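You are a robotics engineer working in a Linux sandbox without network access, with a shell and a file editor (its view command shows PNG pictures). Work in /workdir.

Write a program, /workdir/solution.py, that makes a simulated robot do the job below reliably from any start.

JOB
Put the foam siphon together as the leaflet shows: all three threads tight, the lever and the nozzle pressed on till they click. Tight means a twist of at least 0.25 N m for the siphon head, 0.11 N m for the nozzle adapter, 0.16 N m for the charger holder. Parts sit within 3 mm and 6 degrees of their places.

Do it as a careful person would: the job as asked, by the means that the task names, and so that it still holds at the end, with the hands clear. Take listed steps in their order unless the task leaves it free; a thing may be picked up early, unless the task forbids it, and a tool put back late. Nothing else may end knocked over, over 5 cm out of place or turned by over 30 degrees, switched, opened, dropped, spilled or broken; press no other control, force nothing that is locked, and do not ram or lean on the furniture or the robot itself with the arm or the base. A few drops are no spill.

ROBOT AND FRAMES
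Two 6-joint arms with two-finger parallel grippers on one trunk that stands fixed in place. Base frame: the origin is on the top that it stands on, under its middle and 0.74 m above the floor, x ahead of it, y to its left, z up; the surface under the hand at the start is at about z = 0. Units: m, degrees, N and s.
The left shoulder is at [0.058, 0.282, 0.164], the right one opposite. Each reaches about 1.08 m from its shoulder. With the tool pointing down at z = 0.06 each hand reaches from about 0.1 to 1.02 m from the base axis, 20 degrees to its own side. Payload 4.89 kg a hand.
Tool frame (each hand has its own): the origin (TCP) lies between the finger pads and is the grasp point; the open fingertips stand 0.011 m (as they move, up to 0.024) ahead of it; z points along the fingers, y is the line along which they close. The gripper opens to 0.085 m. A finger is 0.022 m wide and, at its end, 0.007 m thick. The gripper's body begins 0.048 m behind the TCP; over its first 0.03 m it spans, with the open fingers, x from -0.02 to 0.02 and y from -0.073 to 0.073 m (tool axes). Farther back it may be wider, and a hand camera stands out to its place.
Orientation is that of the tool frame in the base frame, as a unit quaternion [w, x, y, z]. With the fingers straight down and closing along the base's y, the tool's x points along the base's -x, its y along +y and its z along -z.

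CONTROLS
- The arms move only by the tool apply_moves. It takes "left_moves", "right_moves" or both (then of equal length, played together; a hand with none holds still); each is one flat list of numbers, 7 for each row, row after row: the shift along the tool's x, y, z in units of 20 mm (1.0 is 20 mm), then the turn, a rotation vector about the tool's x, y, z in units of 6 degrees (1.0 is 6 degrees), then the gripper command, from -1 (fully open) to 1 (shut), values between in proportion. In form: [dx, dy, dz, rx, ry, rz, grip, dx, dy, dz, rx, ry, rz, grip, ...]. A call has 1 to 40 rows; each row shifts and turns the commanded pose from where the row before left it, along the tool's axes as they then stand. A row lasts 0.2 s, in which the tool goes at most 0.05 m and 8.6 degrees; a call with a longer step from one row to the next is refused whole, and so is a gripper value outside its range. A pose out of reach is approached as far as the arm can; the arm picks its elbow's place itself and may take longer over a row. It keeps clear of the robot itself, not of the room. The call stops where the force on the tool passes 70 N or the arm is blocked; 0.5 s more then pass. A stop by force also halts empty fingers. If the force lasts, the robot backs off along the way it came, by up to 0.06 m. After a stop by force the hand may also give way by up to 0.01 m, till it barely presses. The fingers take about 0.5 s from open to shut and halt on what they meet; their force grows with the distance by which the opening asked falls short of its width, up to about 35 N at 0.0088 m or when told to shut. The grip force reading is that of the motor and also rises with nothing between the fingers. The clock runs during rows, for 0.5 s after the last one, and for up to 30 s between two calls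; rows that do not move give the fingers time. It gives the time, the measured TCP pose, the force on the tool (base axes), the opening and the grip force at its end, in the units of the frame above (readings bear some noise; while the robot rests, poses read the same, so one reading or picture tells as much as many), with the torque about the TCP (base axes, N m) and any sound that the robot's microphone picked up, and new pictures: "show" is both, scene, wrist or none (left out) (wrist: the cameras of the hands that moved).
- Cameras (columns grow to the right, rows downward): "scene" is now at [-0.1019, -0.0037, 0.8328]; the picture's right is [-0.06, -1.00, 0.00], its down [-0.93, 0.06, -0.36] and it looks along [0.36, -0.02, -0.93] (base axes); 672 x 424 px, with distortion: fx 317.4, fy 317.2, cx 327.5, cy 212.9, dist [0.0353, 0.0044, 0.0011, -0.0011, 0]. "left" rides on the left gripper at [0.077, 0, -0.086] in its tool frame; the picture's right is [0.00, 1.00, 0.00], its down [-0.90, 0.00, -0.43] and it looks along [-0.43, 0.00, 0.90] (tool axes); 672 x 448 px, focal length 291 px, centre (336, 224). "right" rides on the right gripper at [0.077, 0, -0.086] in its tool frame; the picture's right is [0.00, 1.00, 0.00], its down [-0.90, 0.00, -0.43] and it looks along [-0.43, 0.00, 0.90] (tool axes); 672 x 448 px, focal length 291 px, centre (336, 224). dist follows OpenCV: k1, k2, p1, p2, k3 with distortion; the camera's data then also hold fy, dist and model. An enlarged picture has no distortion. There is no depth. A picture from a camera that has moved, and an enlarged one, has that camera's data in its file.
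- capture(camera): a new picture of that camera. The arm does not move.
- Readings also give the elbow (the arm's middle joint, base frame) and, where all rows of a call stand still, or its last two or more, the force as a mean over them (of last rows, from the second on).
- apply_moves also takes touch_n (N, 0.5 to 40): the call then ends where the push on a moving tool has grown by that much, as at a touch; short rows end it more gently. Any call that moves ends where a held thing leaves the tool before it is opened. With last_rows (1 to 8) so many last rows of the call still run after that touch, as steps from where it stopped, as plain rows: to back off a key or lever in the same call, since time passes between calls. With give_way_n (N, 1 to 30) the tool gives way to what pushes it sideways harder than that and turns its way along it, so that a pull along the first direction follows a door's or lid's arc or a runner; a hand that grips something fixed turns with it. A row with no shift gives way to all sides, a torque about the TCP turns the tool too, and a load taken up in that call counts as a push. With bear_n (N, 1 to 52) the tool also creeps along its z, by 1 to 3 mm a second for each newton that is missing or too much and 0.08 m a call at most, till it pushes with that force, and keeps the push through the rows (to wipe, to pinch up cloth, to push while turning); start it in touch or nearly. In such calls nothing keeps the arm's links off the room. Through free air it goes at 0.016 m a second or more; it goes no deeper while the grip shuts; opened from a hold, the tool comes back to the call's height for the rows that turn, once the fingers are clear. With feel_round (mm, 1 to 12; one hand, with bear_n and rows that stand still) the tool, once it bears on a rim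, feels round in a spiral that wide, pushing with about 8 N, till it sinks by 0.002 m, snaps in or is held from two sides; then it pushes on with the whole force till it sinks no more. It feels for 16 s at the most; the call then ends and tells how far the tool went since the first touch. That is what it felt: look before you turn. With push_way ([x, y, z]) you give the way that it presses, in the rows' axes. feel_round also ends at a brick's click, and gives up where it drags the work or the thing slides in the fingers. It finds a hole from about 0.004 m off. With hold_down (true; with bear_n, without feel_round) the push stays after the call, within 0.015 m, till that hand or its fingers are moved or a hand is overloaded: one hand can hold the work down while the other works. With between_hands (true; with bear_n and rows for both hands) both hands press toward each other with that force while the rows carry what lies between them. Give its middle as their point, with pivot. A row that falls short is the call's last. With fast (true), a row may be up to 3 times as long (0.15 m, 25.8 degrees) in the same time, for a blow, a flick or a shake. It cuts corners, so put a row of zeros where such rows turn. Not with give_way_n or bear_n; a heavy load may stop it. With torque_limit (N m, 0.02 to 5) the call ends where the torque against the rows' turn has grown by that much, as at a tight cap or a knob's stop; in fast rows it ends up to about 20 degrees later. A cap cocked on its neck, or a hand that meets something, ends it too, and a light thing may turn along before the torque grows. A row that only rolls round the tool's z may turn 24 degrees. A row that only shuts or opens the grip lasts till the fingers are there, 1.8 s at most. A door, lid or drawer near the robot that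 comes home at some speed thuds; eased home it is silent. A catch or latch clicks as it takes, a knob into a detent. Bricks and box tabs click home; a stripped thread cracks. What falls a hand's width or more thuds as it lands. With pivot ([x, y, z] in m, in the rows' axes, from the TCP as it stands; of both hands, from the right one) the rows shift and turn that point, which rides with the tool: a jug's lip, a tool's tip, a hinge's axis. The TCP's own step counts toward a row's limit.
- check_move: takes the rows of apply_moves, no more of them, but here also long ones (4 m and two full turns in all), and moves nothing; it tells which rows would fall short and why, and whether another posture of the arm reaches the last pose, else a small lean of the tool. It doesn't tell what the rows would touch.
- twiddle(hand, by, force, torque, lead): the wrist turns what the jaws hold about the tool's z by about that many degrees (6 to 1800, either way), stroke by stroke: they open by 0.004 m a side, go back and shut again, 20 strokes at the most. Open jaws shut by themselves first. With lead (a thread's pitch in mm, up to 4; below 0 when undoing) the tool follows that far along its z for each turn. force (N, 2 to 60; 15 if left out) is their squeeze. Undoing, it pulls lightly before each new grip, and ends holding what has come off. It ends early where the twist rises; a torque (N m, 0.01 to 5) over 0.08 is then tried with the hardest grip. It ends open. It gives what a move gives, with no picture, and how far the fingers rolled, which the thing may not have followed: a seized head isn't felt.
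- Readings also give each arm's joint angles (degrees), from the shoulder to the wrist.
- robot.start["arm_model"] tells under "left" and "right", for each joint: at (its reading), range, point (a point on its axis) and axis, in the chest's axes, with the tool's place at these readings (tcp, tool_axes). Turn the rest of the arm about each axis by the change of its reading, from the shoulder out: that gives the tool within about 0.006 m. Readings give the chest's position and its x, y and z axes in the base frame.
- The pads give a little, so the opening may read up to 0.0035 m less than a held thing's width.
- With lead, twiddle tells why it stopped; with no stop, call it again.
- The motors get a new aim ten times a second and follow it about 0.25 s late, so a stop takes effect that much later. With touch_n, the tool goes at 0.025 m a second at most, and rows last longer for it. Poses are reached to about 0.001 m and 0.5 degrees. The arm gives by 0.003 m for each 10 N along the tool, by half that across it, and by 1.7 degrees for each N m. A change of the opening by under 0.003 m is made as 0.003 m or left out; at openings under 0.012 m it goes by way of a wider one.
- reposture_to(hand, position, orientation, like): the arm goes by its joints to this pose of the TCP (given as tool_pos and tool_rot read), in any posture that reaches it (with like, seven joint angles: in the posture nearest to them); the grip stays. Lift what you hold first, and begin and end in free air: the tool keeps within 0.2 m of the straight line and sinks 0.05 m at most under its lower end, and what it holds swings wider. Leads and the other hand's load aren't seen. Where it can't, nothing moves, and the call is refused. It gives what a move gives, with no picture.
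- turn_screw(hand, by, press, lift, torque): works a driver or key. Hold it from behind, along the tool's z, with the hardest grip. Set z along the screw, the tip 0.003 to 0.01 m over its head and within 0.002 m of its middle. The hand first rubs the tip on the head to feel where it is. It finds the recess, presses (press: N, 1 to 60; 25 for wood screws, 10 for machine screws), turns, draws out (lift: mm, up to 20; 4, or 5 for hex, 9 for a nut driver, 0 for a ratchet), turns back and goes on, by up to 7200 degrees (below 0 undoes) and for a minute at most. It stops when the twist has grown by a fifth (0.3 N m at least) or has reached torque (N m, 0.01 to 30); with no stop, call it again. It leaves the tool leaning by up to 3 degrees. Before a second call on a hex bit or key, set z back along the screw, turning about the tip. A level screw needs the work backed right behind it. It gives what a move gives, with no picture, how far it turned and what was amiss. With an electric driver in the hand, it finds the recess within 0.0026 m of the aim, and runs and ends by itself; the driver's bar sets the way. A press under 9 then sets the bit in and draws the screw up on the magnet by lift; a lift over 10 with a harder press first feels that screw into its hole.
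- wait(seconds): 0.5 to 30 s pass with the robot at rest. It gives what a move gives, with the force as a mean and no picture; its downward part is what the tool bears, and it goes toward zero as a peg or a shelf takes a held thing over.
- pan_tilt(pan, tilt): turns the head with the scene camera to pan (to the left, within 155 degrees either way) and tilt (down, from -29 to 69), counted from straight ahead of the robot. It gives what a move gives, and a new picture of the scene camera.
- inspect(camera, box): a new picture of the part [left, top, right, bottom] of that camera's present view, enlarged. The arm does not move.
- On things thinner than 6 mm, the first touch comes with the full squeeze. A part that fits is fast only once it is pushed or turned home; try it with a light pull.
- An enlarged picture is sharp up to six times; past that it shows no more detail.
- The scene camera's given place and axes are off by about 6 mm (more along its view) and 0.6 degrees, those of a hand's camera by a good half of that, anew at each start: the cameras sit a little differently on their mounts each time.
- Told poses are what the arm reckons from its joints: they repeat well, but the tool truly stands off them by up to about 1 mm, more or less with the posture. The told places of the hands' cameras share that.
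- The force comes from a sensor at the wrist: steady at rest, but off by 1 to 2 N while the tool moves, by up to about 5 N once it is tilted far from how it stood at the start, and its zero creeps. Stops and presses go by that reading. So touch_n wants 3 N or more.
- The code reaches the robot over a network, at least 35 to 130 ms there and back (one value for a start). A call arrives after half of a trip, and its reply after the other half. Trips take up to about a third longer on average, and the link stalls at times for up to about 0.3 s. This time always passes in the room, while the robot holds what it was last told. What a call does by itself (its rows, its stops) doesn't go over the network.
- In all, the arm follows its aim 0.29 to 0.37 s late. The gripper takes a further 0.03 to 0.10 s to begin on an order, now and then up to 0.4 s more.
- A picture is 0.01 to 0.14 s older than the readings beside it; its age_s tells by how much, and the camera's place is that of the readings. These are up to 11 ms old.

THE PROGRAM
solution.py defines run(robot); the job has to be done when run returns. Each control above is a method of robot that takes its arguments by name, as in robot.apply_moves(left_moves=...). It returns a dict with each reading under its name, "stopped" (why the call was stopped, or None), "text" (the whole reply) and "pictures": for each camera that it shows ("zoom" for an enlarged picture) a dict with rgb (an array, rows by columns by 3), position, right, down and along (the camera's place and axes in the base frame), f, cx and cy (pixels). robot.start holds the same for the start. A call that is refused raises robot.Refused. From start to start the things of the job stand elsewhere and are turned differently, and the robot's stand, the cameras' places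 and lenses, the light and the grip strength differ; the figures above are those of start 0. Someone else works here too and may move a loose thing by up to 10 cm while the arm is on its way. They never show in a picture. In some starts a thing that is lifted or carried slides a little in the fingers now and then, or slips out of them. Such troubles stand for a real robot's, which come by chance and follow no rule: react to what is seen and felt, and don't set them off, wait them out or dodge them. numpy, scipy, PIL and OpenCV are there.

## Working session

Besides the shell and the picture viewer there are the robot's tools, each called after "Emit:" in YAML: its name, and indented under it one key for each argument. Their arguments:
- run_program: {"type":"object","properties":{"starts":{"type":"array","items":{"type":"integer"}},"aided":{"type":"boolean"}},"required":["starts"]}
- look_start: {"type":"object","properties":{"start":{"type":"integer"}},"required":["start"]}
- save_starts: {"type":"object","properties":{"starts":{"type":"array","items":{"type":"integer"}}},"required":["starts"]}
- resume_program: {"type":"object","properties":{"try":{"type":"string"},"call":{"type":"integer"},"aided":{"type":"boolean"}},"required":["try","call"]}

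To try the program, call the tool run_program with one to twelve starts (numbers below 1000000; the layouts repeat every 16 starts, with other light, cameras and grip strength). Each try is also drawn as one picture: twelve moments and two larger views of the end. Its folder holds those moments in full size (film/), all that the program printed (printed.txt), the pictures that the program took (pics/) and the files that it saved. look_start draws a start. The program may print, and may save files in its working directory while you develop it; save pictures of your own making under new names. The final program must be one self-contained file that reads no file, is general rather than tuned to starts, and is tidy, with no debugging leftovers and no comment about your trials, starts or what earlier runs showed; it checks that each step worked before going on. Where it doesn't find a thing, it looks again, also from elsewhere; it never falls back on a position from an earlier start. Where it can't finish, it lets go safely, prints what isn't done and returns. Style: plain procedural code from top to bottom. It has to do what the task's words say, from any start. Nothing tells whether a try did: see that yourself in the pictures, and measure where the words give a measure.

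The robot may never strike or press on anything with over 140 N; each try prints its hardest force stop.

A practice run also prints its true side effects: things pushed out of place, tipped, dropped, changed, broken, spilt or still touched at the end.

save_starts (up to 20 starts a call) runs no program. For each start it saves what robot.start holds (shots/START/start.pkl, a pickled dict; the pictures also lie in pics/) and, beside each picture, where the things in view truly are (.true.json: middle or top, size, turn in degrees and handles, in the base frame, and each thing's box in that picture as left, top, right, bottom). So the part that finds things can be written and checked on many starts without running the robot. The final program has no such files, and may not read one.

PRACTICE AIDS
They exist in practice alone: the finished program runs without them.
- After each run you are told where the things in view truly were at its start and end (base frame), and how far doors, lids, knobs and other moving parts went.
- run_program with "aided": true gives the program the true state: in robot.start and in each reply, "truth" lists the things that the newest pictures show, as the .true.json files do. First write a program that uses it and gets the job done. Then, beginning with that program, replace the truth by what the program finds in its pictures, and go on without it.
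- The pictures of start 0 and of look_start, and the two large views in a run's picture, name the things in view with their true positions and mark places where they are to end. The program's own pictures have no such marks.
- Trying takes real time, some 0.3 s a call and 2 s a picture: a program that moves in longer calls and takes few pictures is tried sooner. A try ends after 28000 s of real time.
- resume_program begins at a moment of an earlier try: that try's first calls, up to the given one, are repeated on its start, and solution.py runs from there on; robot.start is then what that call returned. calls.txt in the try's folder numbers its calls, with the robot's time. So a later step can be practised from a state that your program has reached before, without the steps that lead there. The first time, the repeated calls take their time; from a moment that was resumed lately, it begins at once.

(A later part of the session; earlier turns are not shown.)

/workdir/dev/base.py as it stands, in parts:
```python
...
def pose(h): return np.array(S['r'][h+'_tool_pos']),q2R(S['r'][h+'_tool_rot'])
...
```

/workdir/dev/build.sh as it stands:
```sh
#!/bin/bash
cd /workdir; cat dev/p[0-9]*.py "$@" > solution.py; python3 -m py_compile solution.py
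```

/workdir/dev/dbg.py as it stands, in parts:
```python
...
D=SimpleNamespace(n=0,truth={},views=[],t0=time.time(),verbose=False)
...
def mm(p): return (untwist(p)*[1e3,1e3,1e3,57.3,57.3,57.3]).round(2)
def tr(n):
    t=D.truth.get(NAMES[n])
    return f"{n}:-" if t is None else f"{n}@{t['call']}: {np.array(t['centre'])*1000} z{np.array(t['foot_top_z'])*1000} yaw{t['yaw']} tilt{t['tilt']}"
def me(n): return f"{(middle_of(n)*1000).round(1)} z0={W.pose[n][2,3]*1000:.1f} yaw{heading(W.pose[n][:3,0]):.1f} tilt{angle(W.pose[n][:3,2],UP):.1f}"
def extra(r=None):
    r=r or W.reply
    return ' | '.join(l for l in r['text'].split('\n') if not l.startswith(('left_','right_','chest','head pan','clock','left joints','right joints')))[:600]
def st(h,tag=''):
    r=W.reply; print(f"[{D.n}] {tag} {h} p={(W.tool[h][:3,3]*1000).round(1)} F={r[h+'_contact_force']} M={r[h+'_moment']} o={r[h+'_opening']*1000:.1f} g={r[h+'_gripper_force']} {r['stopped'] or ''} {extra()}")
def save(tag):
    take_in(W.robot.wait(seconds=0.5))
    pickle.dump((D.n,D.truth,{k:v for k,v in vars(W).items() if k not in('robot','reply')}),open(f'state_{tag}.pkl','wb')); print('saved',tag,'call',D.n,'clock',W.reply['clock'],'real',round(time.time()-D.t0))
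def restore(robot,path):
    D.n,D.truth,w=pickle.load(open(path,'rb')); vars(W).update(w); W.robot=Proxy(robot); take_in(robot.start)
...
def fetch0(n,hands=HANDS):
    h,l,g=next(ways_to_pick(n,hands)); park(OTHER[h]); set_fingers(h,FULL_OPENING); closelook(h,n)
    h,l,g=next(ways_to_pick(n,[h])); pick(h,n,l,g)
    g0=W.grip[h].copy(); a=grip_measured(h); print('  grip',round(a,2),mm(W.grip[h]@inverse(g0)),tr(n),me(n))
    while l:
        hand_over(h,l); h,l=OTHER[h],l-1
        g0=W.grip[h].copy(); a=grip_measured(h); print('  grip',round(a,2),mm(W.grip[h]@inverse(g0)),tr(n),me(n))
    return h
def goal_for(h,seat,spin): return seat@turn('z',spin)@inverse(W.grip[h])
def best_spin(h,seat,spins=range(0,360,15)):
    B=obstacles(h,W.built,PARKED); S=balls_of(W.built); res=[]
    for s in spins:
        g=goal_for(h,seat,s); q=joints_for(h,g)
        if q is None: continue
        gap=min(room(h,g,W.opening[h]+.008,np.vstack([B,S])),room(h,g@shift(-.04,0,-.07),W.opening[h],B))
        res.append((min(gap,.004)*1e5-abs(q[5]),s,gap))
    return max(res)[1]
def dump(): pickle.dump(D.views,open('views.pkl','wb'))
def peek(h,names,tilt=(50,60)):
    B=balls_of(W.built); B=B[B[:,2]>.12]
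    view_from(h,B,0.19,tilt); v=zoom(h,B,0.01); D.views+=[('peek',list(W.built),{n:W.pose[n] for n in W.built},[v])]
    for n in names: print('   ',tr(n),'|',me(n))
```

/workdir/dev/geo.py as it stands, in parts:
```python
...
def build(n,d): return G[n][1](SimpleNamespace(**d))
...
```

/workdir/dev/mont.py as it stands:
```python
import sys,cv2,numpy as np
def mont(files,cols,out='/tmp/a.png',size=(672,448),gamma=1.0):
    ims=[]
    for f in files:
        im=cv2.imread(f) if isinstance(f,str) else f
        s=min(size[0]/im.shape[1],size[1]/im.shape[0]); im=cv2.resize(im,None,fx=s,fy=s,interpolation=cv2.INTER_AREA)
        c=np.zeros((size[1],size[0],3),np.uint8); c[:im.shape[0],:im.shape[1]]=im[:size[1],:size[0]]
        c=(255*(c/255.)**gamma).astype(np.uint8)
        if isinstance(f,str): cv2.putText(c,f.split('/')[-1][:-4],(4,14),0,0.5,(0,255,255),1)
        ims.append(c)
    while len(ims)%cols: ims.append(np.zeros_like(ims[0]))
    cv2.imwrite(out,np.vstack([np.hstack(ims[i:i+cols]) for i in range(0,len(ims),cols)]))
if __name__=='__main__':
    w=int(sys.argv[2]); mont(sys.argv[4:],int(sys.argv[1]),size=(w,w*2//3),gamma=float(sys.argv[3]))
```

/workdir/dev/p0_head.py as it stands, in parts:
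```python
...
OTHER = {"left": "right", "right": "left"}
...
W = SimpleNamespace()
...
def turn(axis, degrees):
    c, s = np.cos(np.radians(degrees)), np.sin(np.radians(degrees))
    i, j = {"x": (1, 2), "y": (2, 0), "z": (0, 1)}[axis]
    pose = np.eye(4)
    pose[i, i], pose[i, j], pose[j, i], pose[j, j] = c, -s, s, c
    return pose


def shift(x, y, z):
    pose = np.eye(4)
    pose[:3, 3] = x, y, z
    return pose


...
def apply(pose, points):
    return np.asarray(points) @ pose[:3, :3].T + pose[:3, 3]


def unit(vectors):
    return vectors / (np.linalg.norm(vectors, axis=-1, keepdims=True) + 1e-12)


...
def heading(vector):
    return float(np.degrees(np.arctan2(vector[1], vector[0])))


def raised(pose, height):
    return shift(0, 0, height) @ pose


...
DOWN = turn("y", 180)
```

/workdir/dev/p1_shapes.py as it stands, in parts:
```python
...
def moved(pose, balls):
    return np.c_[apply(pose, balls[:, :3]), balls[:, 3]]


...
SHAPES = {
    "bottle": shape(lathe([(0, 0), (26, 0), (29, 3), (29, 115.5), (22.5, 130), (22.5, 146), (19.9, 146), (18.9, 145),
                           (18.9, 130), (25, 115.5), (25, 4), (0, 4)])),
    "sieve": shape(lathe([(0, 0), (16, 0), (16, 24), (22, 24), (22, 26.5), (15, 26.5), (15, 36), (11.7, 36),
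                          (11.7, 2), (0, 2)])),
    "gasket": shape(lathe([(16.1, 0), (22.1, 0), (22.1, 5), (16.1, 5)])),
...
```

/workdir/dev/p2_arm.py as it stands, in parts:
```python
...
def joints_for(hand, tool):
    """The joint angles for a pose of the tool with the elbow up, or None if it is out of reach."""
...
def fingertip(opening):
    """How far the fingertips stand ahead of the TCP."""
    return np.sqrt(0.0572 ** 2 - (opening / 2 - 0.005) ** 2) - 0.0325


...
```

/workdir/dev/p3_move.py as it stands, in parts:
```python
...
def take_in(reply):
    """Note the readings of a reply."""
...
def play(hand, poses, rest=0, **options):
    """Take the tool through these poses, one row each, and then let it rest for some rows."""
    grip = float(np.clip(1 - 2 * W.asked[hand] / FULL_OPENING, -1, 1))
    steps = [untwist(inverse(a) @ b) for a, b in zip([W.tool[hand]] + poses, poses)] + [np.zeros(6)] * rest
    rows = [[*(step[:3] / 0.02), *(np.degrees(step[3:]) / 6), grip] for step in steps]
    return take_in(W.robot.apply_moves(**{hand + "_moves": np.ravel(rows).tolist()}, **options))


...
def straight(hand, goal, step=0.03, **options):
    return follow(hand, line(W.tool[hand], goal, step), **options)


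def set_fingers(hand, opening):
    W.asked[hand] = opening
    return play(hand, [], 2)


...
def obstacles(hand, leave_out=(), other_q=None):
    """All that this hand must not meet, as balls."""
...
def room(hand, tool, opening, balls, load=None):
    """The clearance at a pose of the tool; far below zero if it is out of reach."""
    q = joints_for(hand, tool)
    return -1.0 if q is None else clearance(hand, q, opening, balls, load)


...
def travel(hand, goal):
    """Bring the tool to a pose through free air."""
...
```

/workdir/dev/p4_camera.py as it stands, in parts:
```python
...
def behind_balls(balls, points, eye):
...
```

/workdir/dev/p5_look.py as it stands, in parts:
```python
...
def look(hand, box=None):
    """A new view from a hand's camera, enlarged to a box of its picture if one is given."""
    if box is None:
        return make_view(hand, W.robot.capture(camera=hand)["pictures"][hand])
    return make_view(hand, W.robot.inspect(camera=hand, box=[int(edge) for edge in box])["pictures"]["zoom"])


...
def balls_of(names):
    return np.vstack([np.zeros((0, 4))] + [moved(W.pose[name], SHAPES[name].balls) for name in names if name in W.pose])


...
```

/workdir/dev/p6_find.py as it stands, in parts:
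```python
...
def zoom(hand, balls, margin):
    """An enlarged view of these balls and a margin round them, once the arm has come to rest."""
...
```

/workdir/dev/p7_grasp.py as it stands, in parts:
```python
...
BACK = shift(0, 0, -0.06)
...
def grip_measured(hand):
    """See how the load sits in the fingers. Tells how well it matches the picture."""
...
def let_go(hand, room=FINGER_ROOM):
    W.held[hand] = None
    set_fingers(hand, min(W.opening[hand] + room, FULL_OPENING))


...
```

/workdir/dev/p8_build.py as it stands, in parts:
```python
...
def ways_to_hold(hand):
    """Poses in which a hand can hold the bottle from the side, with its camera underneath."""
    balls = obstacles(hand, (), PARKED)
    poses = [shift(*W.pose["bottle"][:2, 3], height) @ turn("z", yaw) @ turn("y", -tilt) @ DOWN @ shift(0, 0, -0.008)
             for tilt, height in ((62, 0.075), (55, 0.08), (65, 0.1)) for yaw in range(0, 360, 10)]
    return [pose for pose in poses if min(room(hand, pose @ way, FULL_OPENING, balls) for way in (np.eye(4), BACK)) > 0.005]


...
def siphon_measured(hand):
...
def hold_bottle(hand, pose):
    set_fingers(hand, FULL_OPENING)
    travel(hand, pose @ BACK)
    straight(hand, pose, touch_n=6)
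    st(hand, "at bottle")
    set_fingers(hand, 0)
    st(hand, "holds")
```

View /tmp/a.png

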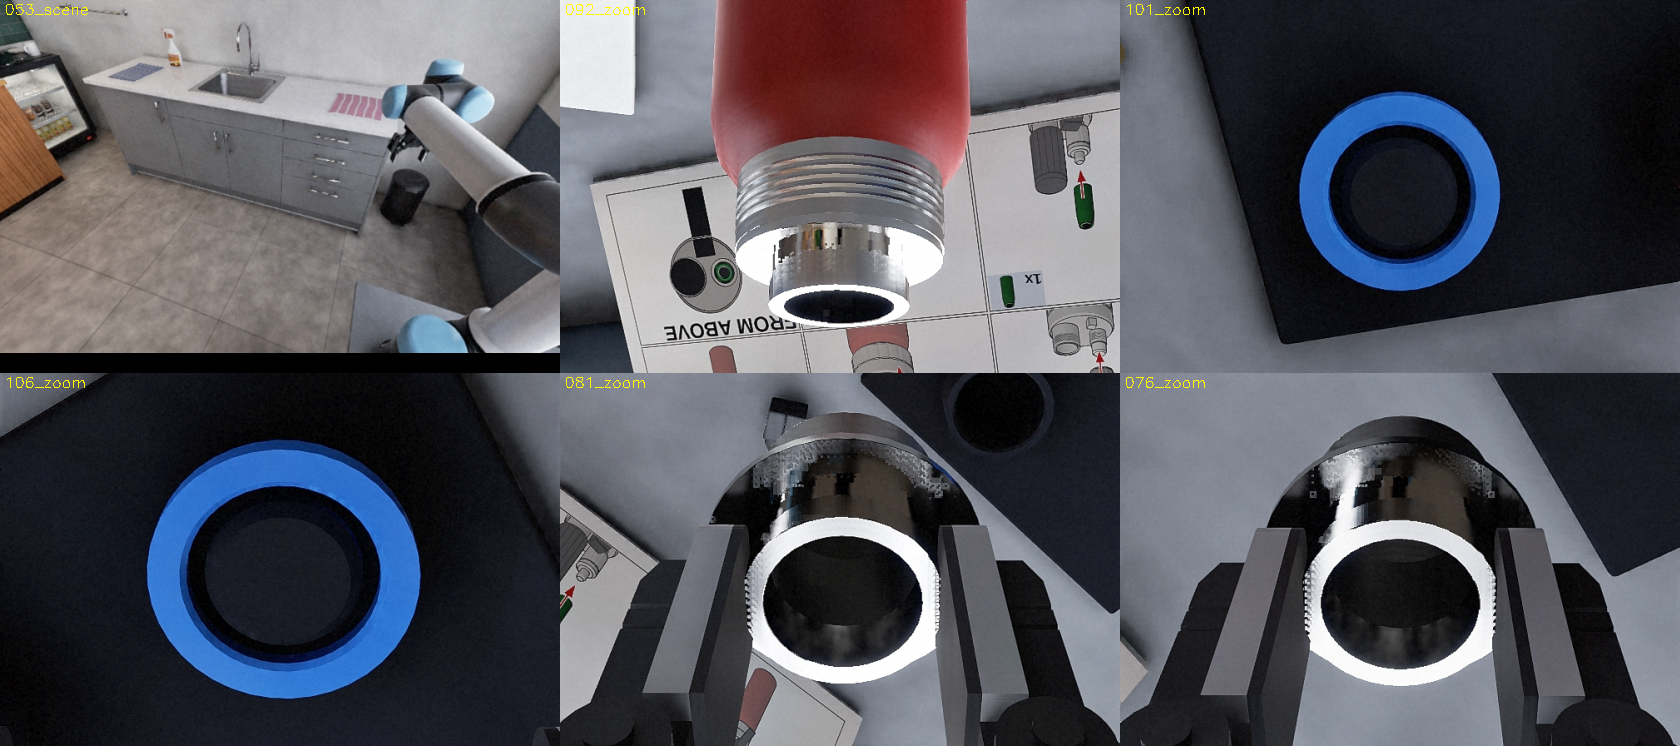

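```bash
cd /workdir; cat > dev/t1.py <<'E'
def run(robot):
    restore(robot,'/workdir/runs/012_start0/state_sieve.pkl'); D.n=87
    h='right'; W.asked[h]=.0582; n='gasket'
    for o in (.042,.039,.035,0):
        set_fingers(h,o); st(h,f'ask{o}'); zoom(h,balls_of([n]),.008); print(tr(n))
    for i in range(3):
        straight(h,raised(W.tool[h],.004),step=.002); st(h,'up'); zoom(h,moved(raised(W.pose[n],.004*i),SHAPES[n].balls),.012); print(tr(n))
    straight(h,raised(W.tool[h],.06)); st(h,'up'); look(h); print(tr(n))
    for i in range(6):
        play(h,[W.tool[h]@shift(.0003,0,0)],2); st(h,'x')
    for i in range(2):
        play(h,[],2); st(h,'0')
E
dev/build.sh dev/dbg.py dev/t1.py
```

```text
(no output)
```

Emit:
resume_program:
  try: "012_start0"
  call: 87
  aided: true

```text
start 0: the program ran to its end; ended at 217 s after 31 calls; force stops 0; side effects: fs gasket is still touched; picture: runs/013_start0/film.png
truly, at the start (base frame, m): siphon bottle middle [0.295, 0.043, 0.073], turned -170.0 degrees; infusion sieve middle [0.38, 0.203, 0.018], turned -84.0 degrees; head gasket middle [0.24, 0.15, 0.023], turned 90.0 degrees; piston valve middle [0.178, 0.19, 0.012], turned 179.0 degrees; gas charger middle [0.144, -0.162, 0.033], turned 38.0 degrees; siphon head middle [0.087, 0.148, 0.028], turned 38.0 degrees; nozzle adapter middle [0.205, -0.216, 0.011], turned 28.0 degrees; siphon lever middle [0.406, 0.116, 0.008], turned -36.0 degrees; charger holder middle [0.161, 0.053, 0.015], turned -117.0 degrees; foam nozzle middle [0.111, -0.018, 0.008], turned 63.0 degrees; siphon leaflet middle [0.587, 0.032, 0.133], turned -90.0 degrees; gun valve middle [0.347, -0.401, 0.029], turned 90.0 degrees
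truly, at the end (base frame, m): siphon bottle middle [0.295, 0.043, 0.073], turned -170.0 degrees; head gasket middle [0.243, 0.161, 0.072], turned 49.0 degrees; piston valve middle [0.178, 0.19, 0.012], turned 179.0 degrees; siphon head middle [0.087, 0.148, 0.028], turned 38.0 degrees; siphon lever middle [0.406, 0.116, 0.008], turned -36.0 degrees; charger holder middle [0.161, 0.053, 0.015], turned -117.0 degrees; sieve rack middle [0.281, 0.195, 0.017], turned -90.0 degrees; siphon leaflet middle [0.587, 0.032, 0.133], turned -90.0 degrees
[88] ask0.042 right p=[239.5 149.3  42.7] F=[-0.3, -0.7, 1.0] M=[0.08, -0.02, 0.03] o=44.5 g=5.8  
gasket@90: [240. 150.  23.] z[20. 26.] yaw91.0 tilt1
[91] ask0.039 right p=[239.4 149.3  42.8] F=[-0.2, -0.3, 0.9] M=[0.03, -0.01, 0.03] o=44.5 g=15.5  
gasket@93: [240. 150.  23.] z[20. 26.] yaw91.0 tilt1
[94] ask0.035 right p=[239.4 149.3  42.8] F=[-0.3, -0.8, 1.1] M=[0.09, -0.01, 0.04] o=44.5 g=33.7  
gasket@96: [240. 150.  23.] z[20. 26.] yaw91.0 tilt1
[97] ask0 right p=[239.5 149.3  42.8] F=[-0.3, -0.7, 1.3] M=[0.07, -0.01, 0.02] o=44.5 g=32.9  
gasket@99: [240. 150.  23.] z[20. 26.] yaw91.0 tilt1
[100] up right p=[239.6 150.   46.5] F=[-0.4, -0.7, 0.1] M=[0.07, -0.02, 0.01] o=42.8 g=35.5  
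gasket@102: [240. 150.  25.] z[22. 28.] yaw91.0 tilt1
[103] up right p=[239.6 150.   50.2] F=[-0.2, -0.5, 0.2] M=[0.06, 0.0, 0.02] o=10.4 g=34.7 stopped in row 4 (right hand): the held thing left the tool; the commanded pose is now the measured one stopped in row 4 (right hand): the held thing left the tool; the commanded pose is now the measured one
gasket@105: [252. 143.  22.] z[ 3. 40.] yaw87.0 tilt31
[106] up right p=[239.3 150.1  54.6] F=[-0.3, -0.4, 0.2] M=[0.02, -0.01, 0.02] o=10.8 g=34.8  
gasket@108: [252. 143.  25.] z[ 7. 44.] yaw86.0 tilt32
[109] up right p=[239.4 149.7 114.1] F=[0.0, 0.0, 0.1] M=[-0.03, 0.02, 0.01] o=10.8 g=35.0  
gasket@110: [252. 143.  85.] z[ 67. 103.] yaw86.0 tilt32
[111] x right p=[239.4 149.7 114. ] F=[-0.5, 0.2, 0.4] M=[-0.06, -0.04, 0.0] o=10.8 g=34.2  
[112] x right p=[239.4 149.7 114. ] F=[-0.2, -0.2, -0.1] M=[-0.01, 0.0, 0.01] o=10.8 g=34.0  
[113] x right p=[239.4 149.7 114. ] F=[-0.1, -0.2, -0.2] M=[-0.01, 0.01, 0.01] o=10.8 g=34.5  
[114] x right p=[238.9 148.8 114.2] F=[-0.2, 0.3, 0.0] M=[-0.07, 0.01, 0.0] o=5.1 g=32.0  
[115] x right p=[238.9 148.8 114.1] F=[-0.1, 0.2, 0.2] M=[-0.06, 0.02, 0.0] o=5.1 g=32.7  
[116] x right p=[238.9 148.8 114.1] F=[-0.1, 0.2, 0.2] M=[-0.06, 0.02, 0.0] o=5.1 g=32.5  
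[117] 0 right p=[238.9 148.8 114.1] F=[-0.2, 0.4, 0.0] M=[-0.07, -0.01, 0.0] o=5.1 g=32.0  
[118] 0 right p=[238.9 148.8 114.1] F=[-0.4, 0.1, 0.2] M=[-0.05, -0.02, 0.0] o=5.1 g=32.0
```

```bash
cd /workdir; P=runs/013_start0/pics; ls $P | grep png | tail -9 | tr '\n' ' '; python3 dev/mont.py 3 560 0.7 $(ls $P/*zoom.png | tail -7 | sed -n '1p;4,7p') $(ls $P/*right.png | tail -1); sed -n 85,90p runs/013_start0/calls.txt
```

```text
114_zoom.png 118_zoom.png 121_zoom.png 124_zoom.png 127_zoom.png 130_zoom.png 134_zoom.png 136_right.png 85 183.5 s inspect
86 184.8 s apply_moves
87 187.6 s apply_moves
88 188.8 s apply_moves
89 189.9 s wait
90 189.9 s inspect
```

View /tmp/a.png

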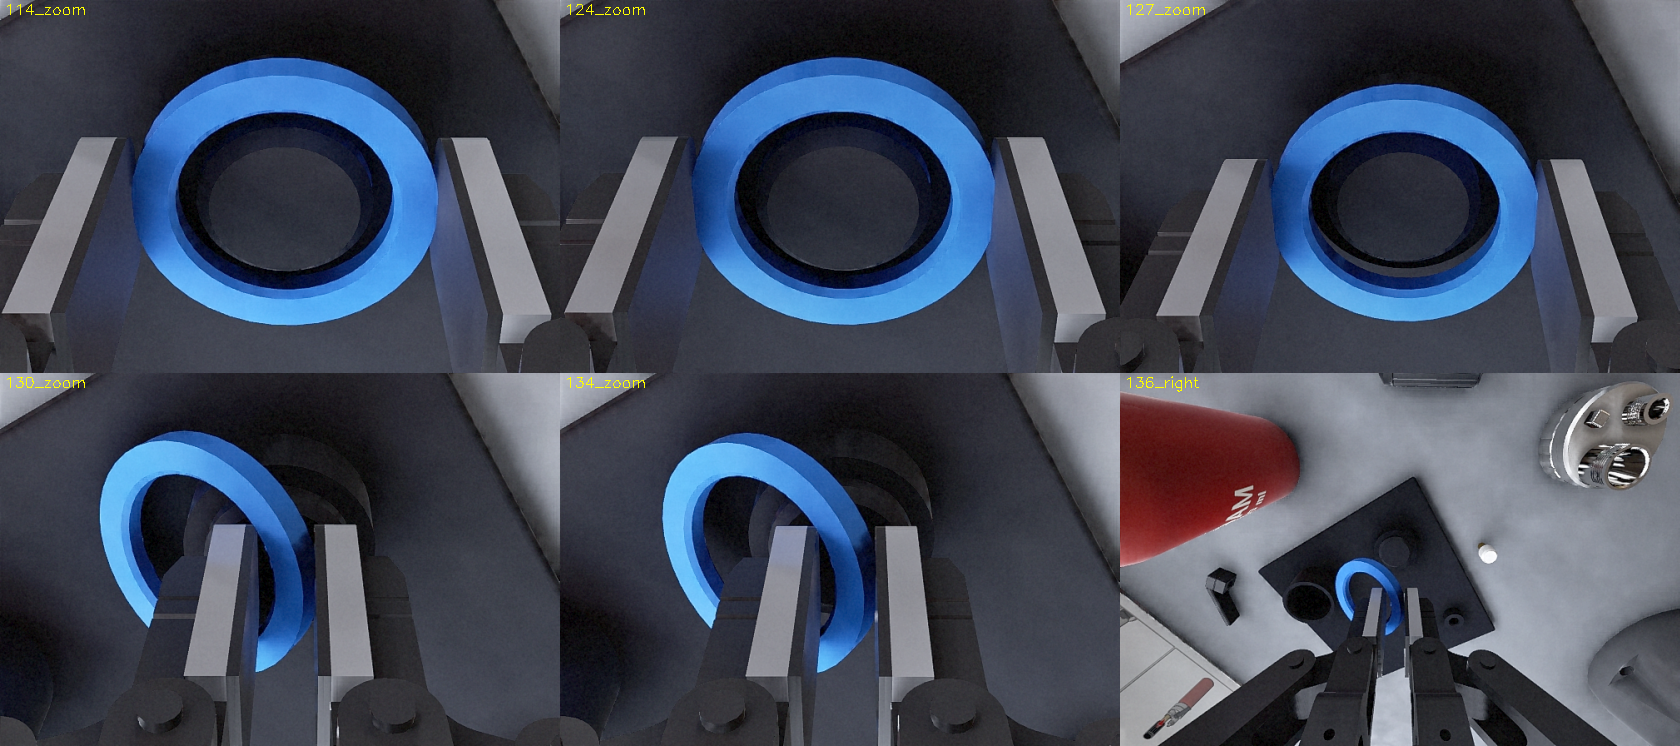

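```bash
cd /workdir; cat > dev/t1.py <<'E'
def run(robot):
    try: run1(robot)
    finally: dump()
def run1(robot):
    restore(robot,'/workdir/runs/012_start0/state_sieve.pkl'); D.n=87
    h='right'; W.asked[h]=.0582; n='gasket'
    set_fingers(h,.041); st(h,'ask')
    for i in range(7):
        play(h,[raised(W.tool[h],.0006)],2); st(h,'up')
    zoom(h,balls_of([n]),.012); print(tr(n))
    straight(h,raised(W.tool[h],.008),step=.002); st(h,'up')
    W.held[h]=n; W.grip[h]=shift(0,0,fingertip(.044)+.0005)@DOWN
    a=grip_measured(h); print(a,mm(W.grip[h]@DOWN),tr(n),me(n))
    seat=lambda z: shift(*W.pose['bottle'][:2,3],z); z=.1486; entry=.158
    s=best_spin(h,seat(z))
    travel(h,goal_for(h,seat(entry),s)@shift(-.04,0,-.05))
    siphon_measured(h)
    a=grip_measured(h); print(a,mm(W.grip[h]@DOWN),tr(n),me(n))
    straight(h,goal_for(h,seat(entry+.012),s)); straight(h,goal_for(h,seat(entry+.004),s)); st(h,'above'); print(me(n))
    straight(h,goal_for(h,seat(z-.002),s),step=0.002,touch_n=3); st(h,'in'); print(me(n))
    let_go(h); W.built.append(n); straight(h,W.tool[h]@BACK)
    peek(h,W.built)
    save(n)
    h=fetch0('head'); n='head'
    s=best_spin(h,seat(.13))
    travel(h,goal_for(h,seat(.158),s)@shift(-.04,0,-.05))
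    siphon_measured(h)
    o=OTHER[h]; B=obstacles(o,W.built); H=sorted(ways_to_hold(o),key=lambda p:-min(room(o,p@BACK,.085,B),.05)+.0003*abs(joints_for(o,p)[4]-90))
    hold_bottle(o,H[0]); siphon_measured(h)
    a=grip_measured(h)
    straight(h,goal_for(h,seat(.170),s)); straight(h,goal_for(h,seat(.16),s)); st(h,'above'); print(me(n))
    straight(h,goal_for(h,seat(.126),s),step=0.002,touch_n=5); st(h,'in'); print(me(n))
    save('head_in')
    for i in range(4):
        t0=W.reply['clock']
        take_in(W.robot.twiddle(hand=h,by=360,force=30,torque=0.35,lead=2)); st(h,f"tw {W.reply['clock']-t0:.0f}s")
        zoom(h,balls_of([n]),.01); print(tr(n),tr('bottle'))
E
python3 - <<'E'
p='/workdir/dev/dbg.py'; s=open(p).read()
s=s.replace("{r['stopped'] or ''} {extra()}","{extra()}")
open(p,'w').write(s)
E
dev/build.sh dev/dbg.py dev/t1.py
```

```text
(no output)
```

Emit:
resume_program:
  try: "012_start0"
  call: 87
  aided: true

```text
start 0: the program ran to its end; ended at 514 s after 72 calls; force stops 0; side effects: fs bottle is still touched; picture: runs/014_start0/film.png
truly, at the start (base frame, m): siphon bottle middle [0.295, 0.043, 0.073], turned -170.0 degrees; infusion sieve middle [0.38, 0.203, 0.018], turned -84.0 degrees; head gasket middle [0.24, 0.15, 0.023], turned 90.0 degrees; piston valve middle [0.178, 0.19, 0.012], turned 179.0 degrees; gas charger middle [0.144, -0.162, 0.033], turned 38.0 degrees; siphon head middle [0.087, 0.148, 0.028], turned 38.0 degrees; nozzle adapter middle [0.205, -0.216, 0.011], turned 28.0 degrees; siphon lever middle [0.406, 0.116, 0.008], turned -36.0 degrees; charger holder middle [0.161, 0.053, 0.015], turned -117.0 degrees; foam nozzle middle [0.111, -0.018, 0.008], turned 63.0 degrees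; siphon leaflet middle [0.587, 0.032, 0.133], turned -90.0 degrees; gun valve middle [0.347, -0.401, 0.029], turned 90.0 degrees
truly, at the end (base frame, m): siphon bottle middle [0.292, 0.044, 0.073], turned 174.0 degrees; head gasket middle [0.24, 0.149, 0.022], turned 91.0 degrees; gas charger middle [0.144, -0.162, 0.033], turned 38.0 degrees; siphon head middle [0.292, 0.044, 0.161], turned -176.0 degrees; nozzle adapter middle [0.205, -0.216, 0.011], turned 28.0 degrees; siphon lever middle [0.406, 0.116, 0.008], turned -36.0 degrees; sieve rack middle [0.28, 0.195, 0.017], turned -90.0 degrees; charger rack middle [0.32, -0.138, 0.019], turned -123.0 degrees; siphon leaflet middle [0.587, 0.032, 0.133], turned -90.0 degrees
94.   42.8 148.6] z0=146.1 yaw45.1 tilt0.2
saved gasket call 114 clock 220.7 real 29
close 0.86 0.75 [ 87.1 148.   28.2] z0=0.2 yaw38.2 tilt0.3 head@121: [ 87. 148.  28.] z[ 0. 56.] yaw38.0 tilt0
  hover head 0.61 [-0.16  0.69 -0.35  0.65 -0.31  0.1 ]
[127] down right p=[ 87.2 148.1  29.7] F=[-0.8, -0.2, 0.3] M=[0.01, -0.1, 0.02] o=72.4 g=0.1 
[128] shut right p=[ 87.1 148.1  29.9] F=[-0.3, -0.3, 0.7] M=[0.05, 0.03, 0.04] o=57.6 g=34.1 
[129] up right p=[ 87.3 148.3  89.5] F=[-0.5, -0.1, -1.1] M=[-0.02, -0.03, -0.01] o=57.6 g=35.1 
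  grip 0.61 [-0.18 -0.45 -0.46  0.02  0.2   0.28] head@131: [ 87. 148.  88.] z[ 60. 116.] yaw38.0 tilt0 [ 87.3 148.3  87.8] z0=59.8 yaw38.0 tilt0.3
  siphon 0.65 [-0.4   0.27 -0.59  0.02  0.08  1.29]
[138] at bottle left p=[288.   45.8  85. ] F=[-2.5, 0.1, 0.9] M=[0.03, -0.09, 0.0] o=85.1 g=0.0 
[139] holds left p=[287.7  45.9  85.3] F=[-2.6, 0.0, 4.4] M=[0.09, -0.23, 0.1] o=58.0 g=35.1 
  siphon 0.61 [ 0.16 -0.11 -0.05  0.03  0.02  0.96]
[145] above right p=[294.6  43.  189.9] F=[-0.2, -0.3, -1.2] M=[0.0, 0.0, 0.04] o=57.6 g=34.8 
[294.6  43.  188.4] z0=160.4 yaw14.8 tilt0.2
[146] in right p=[295.   43.7 169.7] F=[0.0, 0.2, 1.2] M=[0.05, 0.05, 0.05] o=57.6 g=35.1 stopped in row 14 (right hand): the force on the tool changed by as much as was asked; the commanded pose now lies on the row's line, as far along as the tool got
[295.   43.7 168.2] z0=140.2 yaw15.1 tilt0.1
saved head_in call 147 clock 284.9 real 111
[148] tw 68s right p=[297.   42.2 160. ] F=[8.3, -8.4, -0.5] M=[0.09, 0.23, 0.19] o=83.2 g=0.0 fingers rolled: 360.0 | strokes: 6
head@150: [292.  45. 167.] z[138. 195.] yaw17.0 tilt1 bottle@150: [293.  44.  74.] z[  0. 147.] yaw-170.0 tilt1
[151] tw 65s right p=[297.1  41.3 161.4] F=[10.4, -4.0, -5.3] M=[-0.09, -0.17, 0.06] o=82.8 g=0.0 fingers rolled: 360.0 | strokes: 5
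head@153: [289.  45. 166.] z[137. 195.] yaw15.0 tilt1 bottle@153: [291.  45.  75.] z[  1. 149.] yaw-170.0 tilt1
[154] tw 73s right p=[294.2  42.5 166. ] F=[-0.3, -0.1, 0.5] M=[-0.01, -0.03, 0.01] o=85.1 g=0.0 fingers rolled: 360.0 | strokes: 6
head@156: [294.  43. 162.] z[134. 190.] yaw12.0 tilt0 bottle@156: [294.  43.  73.] z[  0. 146.] yaw-170.0 tilt0
[157] tw 19s right p=[294.4  43.5 165.8] F=[-0.4, -0.4, 0.4] M=[0.02, -0.03, 0.0] o=71.6 g=0.0 fingers rolled: 160.0 | strokes: 3 | stopped: the twist at the wrist rose to the torque asked for
head@159: [292.  44. 161.] z[133. 189.] yaw-176.0 tilt0 bottle@159: [292.  44.  73.] z[  0. 146.] yaw174.0 tilt0
```

```bash
cd /workdir; head -24 runs/014_start0/printed.txt | cut -c1-250
```

```text
[88] ask right p=[239.5 149.3  42.7] F=[-0.4, -0.6, 0.7] M=[0.06, -0.04, 0.03] o=44.5 g=8.5 
[89] up right p=[239.3 149.4  43.7] F=[-0.2, -0.5, 0.8] M=[0.04, -0.01, 0.02] o=44.5 g=8.8 
[90] up right p=[239.3 149.4  43.7] F=[-0.4, -0.8, 0.7] M=[0.09, -0.04, 0.03] o=44.5 g=8.2 
[91] up right p=[239.4 149.3  44.6] F=[-0.4, -0.5, 0.5] M=[0.04, -0.04, 0.0] o=44.5 g=8.2 
[92] up right p=[239.4 149.3  44.6] F=[-0.4, -0.7, 0.7] M=[0.06, -0.04, 0.02] o=44.5 g=8.5 
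[93] up right p=[239.3 149.2  45.5] F=[-0.3, -0.3, 0.7] M=[0.02, -0.02, 0.01] o=44.5 g=8.4 
[94] up right p=[239.2 149.4  46.5] F=[-0.3, 0.1, 0.7] M=[-0.04, -0.02, 0.0] o=44.5 g=7.7 
[95] up right p=[239.2 149.3  46.5] F=[-0.3, -0.4, 0.3] M=[0.04, -0.02, 0.01] o=44.5 g=8.7 
gasket@97: [240. 150.  25.] z[22. 28.] yaw91.0 tilt0
[98] up right p=[239.6 150.2  51.7] F=[0.1, -0.3, 0.1] M=[0.03, 0.04, 0.0] o=41.2 g=0.1 stopped in row 3 (right hand): the held thing left the tool; the commanded pose is now the measured one
0.7143075866447255 [ 0.77 -1.28 31.37 -2.85 -1.5  -0.01] gasket@100: [240. 149.  22.] z[18. 27.] yaw91.0 tilt4 [240.6 148.9  22.9] z0=20.4 yaw59.8 tilt3.3
  siphon 0.69 [ 0.08  0.02 -0.19  0.07 -0.02  0.33]
0.12034926391428225 [ 4.34 -0.68 27.37 -3.48 -2.1  -0.03] gasket@105: [240. 149.  22.] z[18. 27.] yaw91.0 tilt4 [318.9  71.7 212.9] z0=210.4 yaw45.1 tilt1.0
[107] above right p=[297.4  48.9 189.8] F=[0.1, -0.4, 0.6] M=[0.03, 0.03, 0.02] o=41.2 g=0.1 
[295.2  43.4 165.2] z0=162.7 yaw45.1 tilt0.3
[108] in right p=[296.1  48.2 173.2] F=[0.2, -0.8, 1.0] M=[0.09, 0.05, 0.03] o=41.2 g=0.0 
[294.   42.8 148.6] z0=146.1 yaw45.1 tilt0.2
    bottle@113: [295.  43.  73.] z[  0. 146.] yaw-170.0 tilt0 | [294.8  43.1  72.7] z0=-0.3 yaw0.3 tilt0.0
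    sieve@113: [295.  43. 140.] z[122. 158.] yaw-98.0 tilt0 | [294.8  43.4 140.2] z0=122.2 yaw-14.6 tilt0.7
    gasket@113: [240. 149.  22.] z[18. 27.] yaw91.0 tilt4 | [294.   42.8 148.6] z0=146.1 yaw45.1 tilt0.2
saved gasket call 114 clock 220.7 real 29
close 0.86 0.75 [ 87.1 148.   28.2] z0=0.2 yaw38.2 tilt0.3 head@121: [ 87. 148.  28.] z[ 0. 56.] yaw38.0 tilt0
  hover head 0.61 [-0.16  0.69 -0.35  0.65 -0.31  0.1 ]
[127] down right p=[ 87.2 148.1  29.7] F=[-0.8, -0.2, 0.3] M=[0.01, -0.1, 0.02] o=72.4 g=0.1 
```

```bash
cd /workdir
cat > dev/t1.py <<'E'
def run(robot):
    try: run1(robot)
    finally: dump()
def run1(robot):
    restore(robot,'/workdir/runs/012_start0/state_sieve.pkl'); D.n=87
    h='right'; W.asked[h]=.0582; n='gasket'; down=W.tool[h].copy()
    B=balls_of([n]); p=W.pose[n][:3,3]; O=obstacles('left')
    aim=apply(W.mount['left'],0.19*unit(np.array([0,-0.16,1])))
    P=[shift(*p)@turn('z',heading(down[:3,0])+yaw)@turn('y',-t)@DOWN@shift(*-aim) for t in (65,60,55,50) for yaw in (0,180,15,-15,195,165,30,-30,210,150)]
    P=[x for x in P if room('left',x,.085,O)>.008 and behind_balls(balls_of(['bottle','head']),B[:,:3],(x@W.mount['left'])[:3,3]).mean()<.1]
    travel('left',P[0]); zoom('left',B,.012)
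    for k in range(2):
        set_fingers(h,.040); st(h,'ask'); zoom('left',B,.012)
        for i in range(3):
            straight(h,raised(W.tool[h],.003),step=.001); st(h,'up'); zoom('left',B,.012); print(tr(n))
        if W.opening[h]>.042: break
        set_fingers(h,.058); straight(h,down,step=.003)
E
dev/build.sh dev/dbg.py dev/t1.py
```

```text
(no output)
```

Emit:
resume_program:
  try: "012_start0"
  call: 87
  aided: true

```text
start 0: the program ran to its end; ended at 225 s after 31 calls; force stops 0; side effects: none; picture: runs/015_start0/film.png
truly, at the start (base frame, m): siphon bottle middle [0.295, 0.043, 0.073], turned -170.0 degrees; infusion sieve middle [0.38, 0.203, 0.018], turned -84.0 degrees; head gasket middle [0.24, 0.15, 0.023], turned 90.0 degrees; piston valve middle [0.178, 0.19, 0.012], turned 179.0 degrees; gas charger middle [0.144, -0.162, 0.033], turned 38.0 degrees; siphon head middle [0.087, 0.148, 0.028], turned 38.0 degrees; nozzle adapter middle [0.205, -0.216, 0.011], turned 28.0 degrees; siphon lever middle [0.406, 0.116, 0.008], turned -36.0 degrees; charger holder middle [0.161, 0.053, 0.015], turned -117.0 degrees; foam nozzle middle [0.111, -0.018, 0.008], turned 63.0 degrees; siphon leaflet middle [0.587, 0.032, 0.133], turned -90.0 degrees; gun valve middle [0.347, -0.401, 0.029], turned 90.0 degrees
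truly, at the end (base frame, m): siphon bottle middle [0.295, 0.043, 0.073], turned -170.0 degrees; head gasket middle [0.247, 0.149, 0.02], turned 88.0 degrees; piston valve middle [0.178, 0.19, 0.012], turned 179.0 degrees; gas charger middle [0.144, -0.162, 0.033], turned 38.0 degrees; siphon head middle [0.087, 0.148, 0.028], turned 38.0 degrees; siphon lever middle [0.406, 0.116, 0.008], turned -36.0 degrees; charger holder middle [0.161, 0.053, 0.015], turned -117.0 degrees; sieve rack middle [0.28, 0.195, 0.017], turned -90.0 degrees; siphon leaflet middle [0.587, 0.032, 0.133], turned -90.0 degrees
[91] ask right p=[239.4 149.4  42.8] F=[-0.3, -0.7, 0.7] M=[0.07, -0.02, 0.04] o=44.5 g=11.4 
[94] up right p=[239.3 149.4  45.3] F=[-0.3, -0.2, 0.6] M=[0.02, -0.02, 0.03] o=44.1 g=10.6 
gasket@96: [240. 150.  25.] z[22. 28.] yaw91.0 tilt0
[97] up right p=[239.5 150.5  48.4] F=[-0.4, 0.0, 0.1] M=[-0.03, -0.04, -0.01] o=40.5 g=0.1 stopped in row 6 (right hand): the held thing left the tool; the commanded pose is now the measured one
gasket@99: [241. 149.  22.] z[17. 27.] yaw91.0 tilt4
[100] up right p=[239.6 150.1  51.5] F=[0.0, -0.1, -0.1] M=[-0.01, 0.01, 0.0] o=40.5 g=0.1 
gasket@102: [241. 149.  22.] z[17. 27.] yaw91.0 tilt4
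[105] ask right p=[239.1 149.5  42.5] F=[0.0, -0.1, 0.5] M=[-0.01, 0.01, 0.03] o=40.5 g=0.2 
[108] up right p=[239.1 149.4  46. ] F=[-0.3, 0.0, 0.3] M=[-0.03, -0.03, 0.02] o=40.5 g=0.1 
gasket@110: [247. 149.  20.] z[ 7. 34.] yaw88.0 tilt28
[111] up right p=[239.2 149.3  49. ] F=[-0.4, -0.3, 0.3] M=[0.01, -0.04, 0.01] o=40.5 g=0.2 
gasket@113: [247. 149.  20.] z[ 7. 34.] yaw88.0 tilt28
[114] up right p=[239.1 149.4  51.3] F=[-0.1, 0.0, 0.4] M=[-0.04, -0.01, 0.01] o=40.5 g=0.0 
gasket@116: [247. 149.  20.] z[ 7. 34.] yaw88.0 tilt28
```

```bash
cd /workdir; P=$(ls -d runs/*_start0 | tail -1)/pics; echo $P; python3 dev/mont.py 3 560 0.55 $(ls $P/*zoom.png | tail -9)
```

```text
runs/015_start0/pics
```

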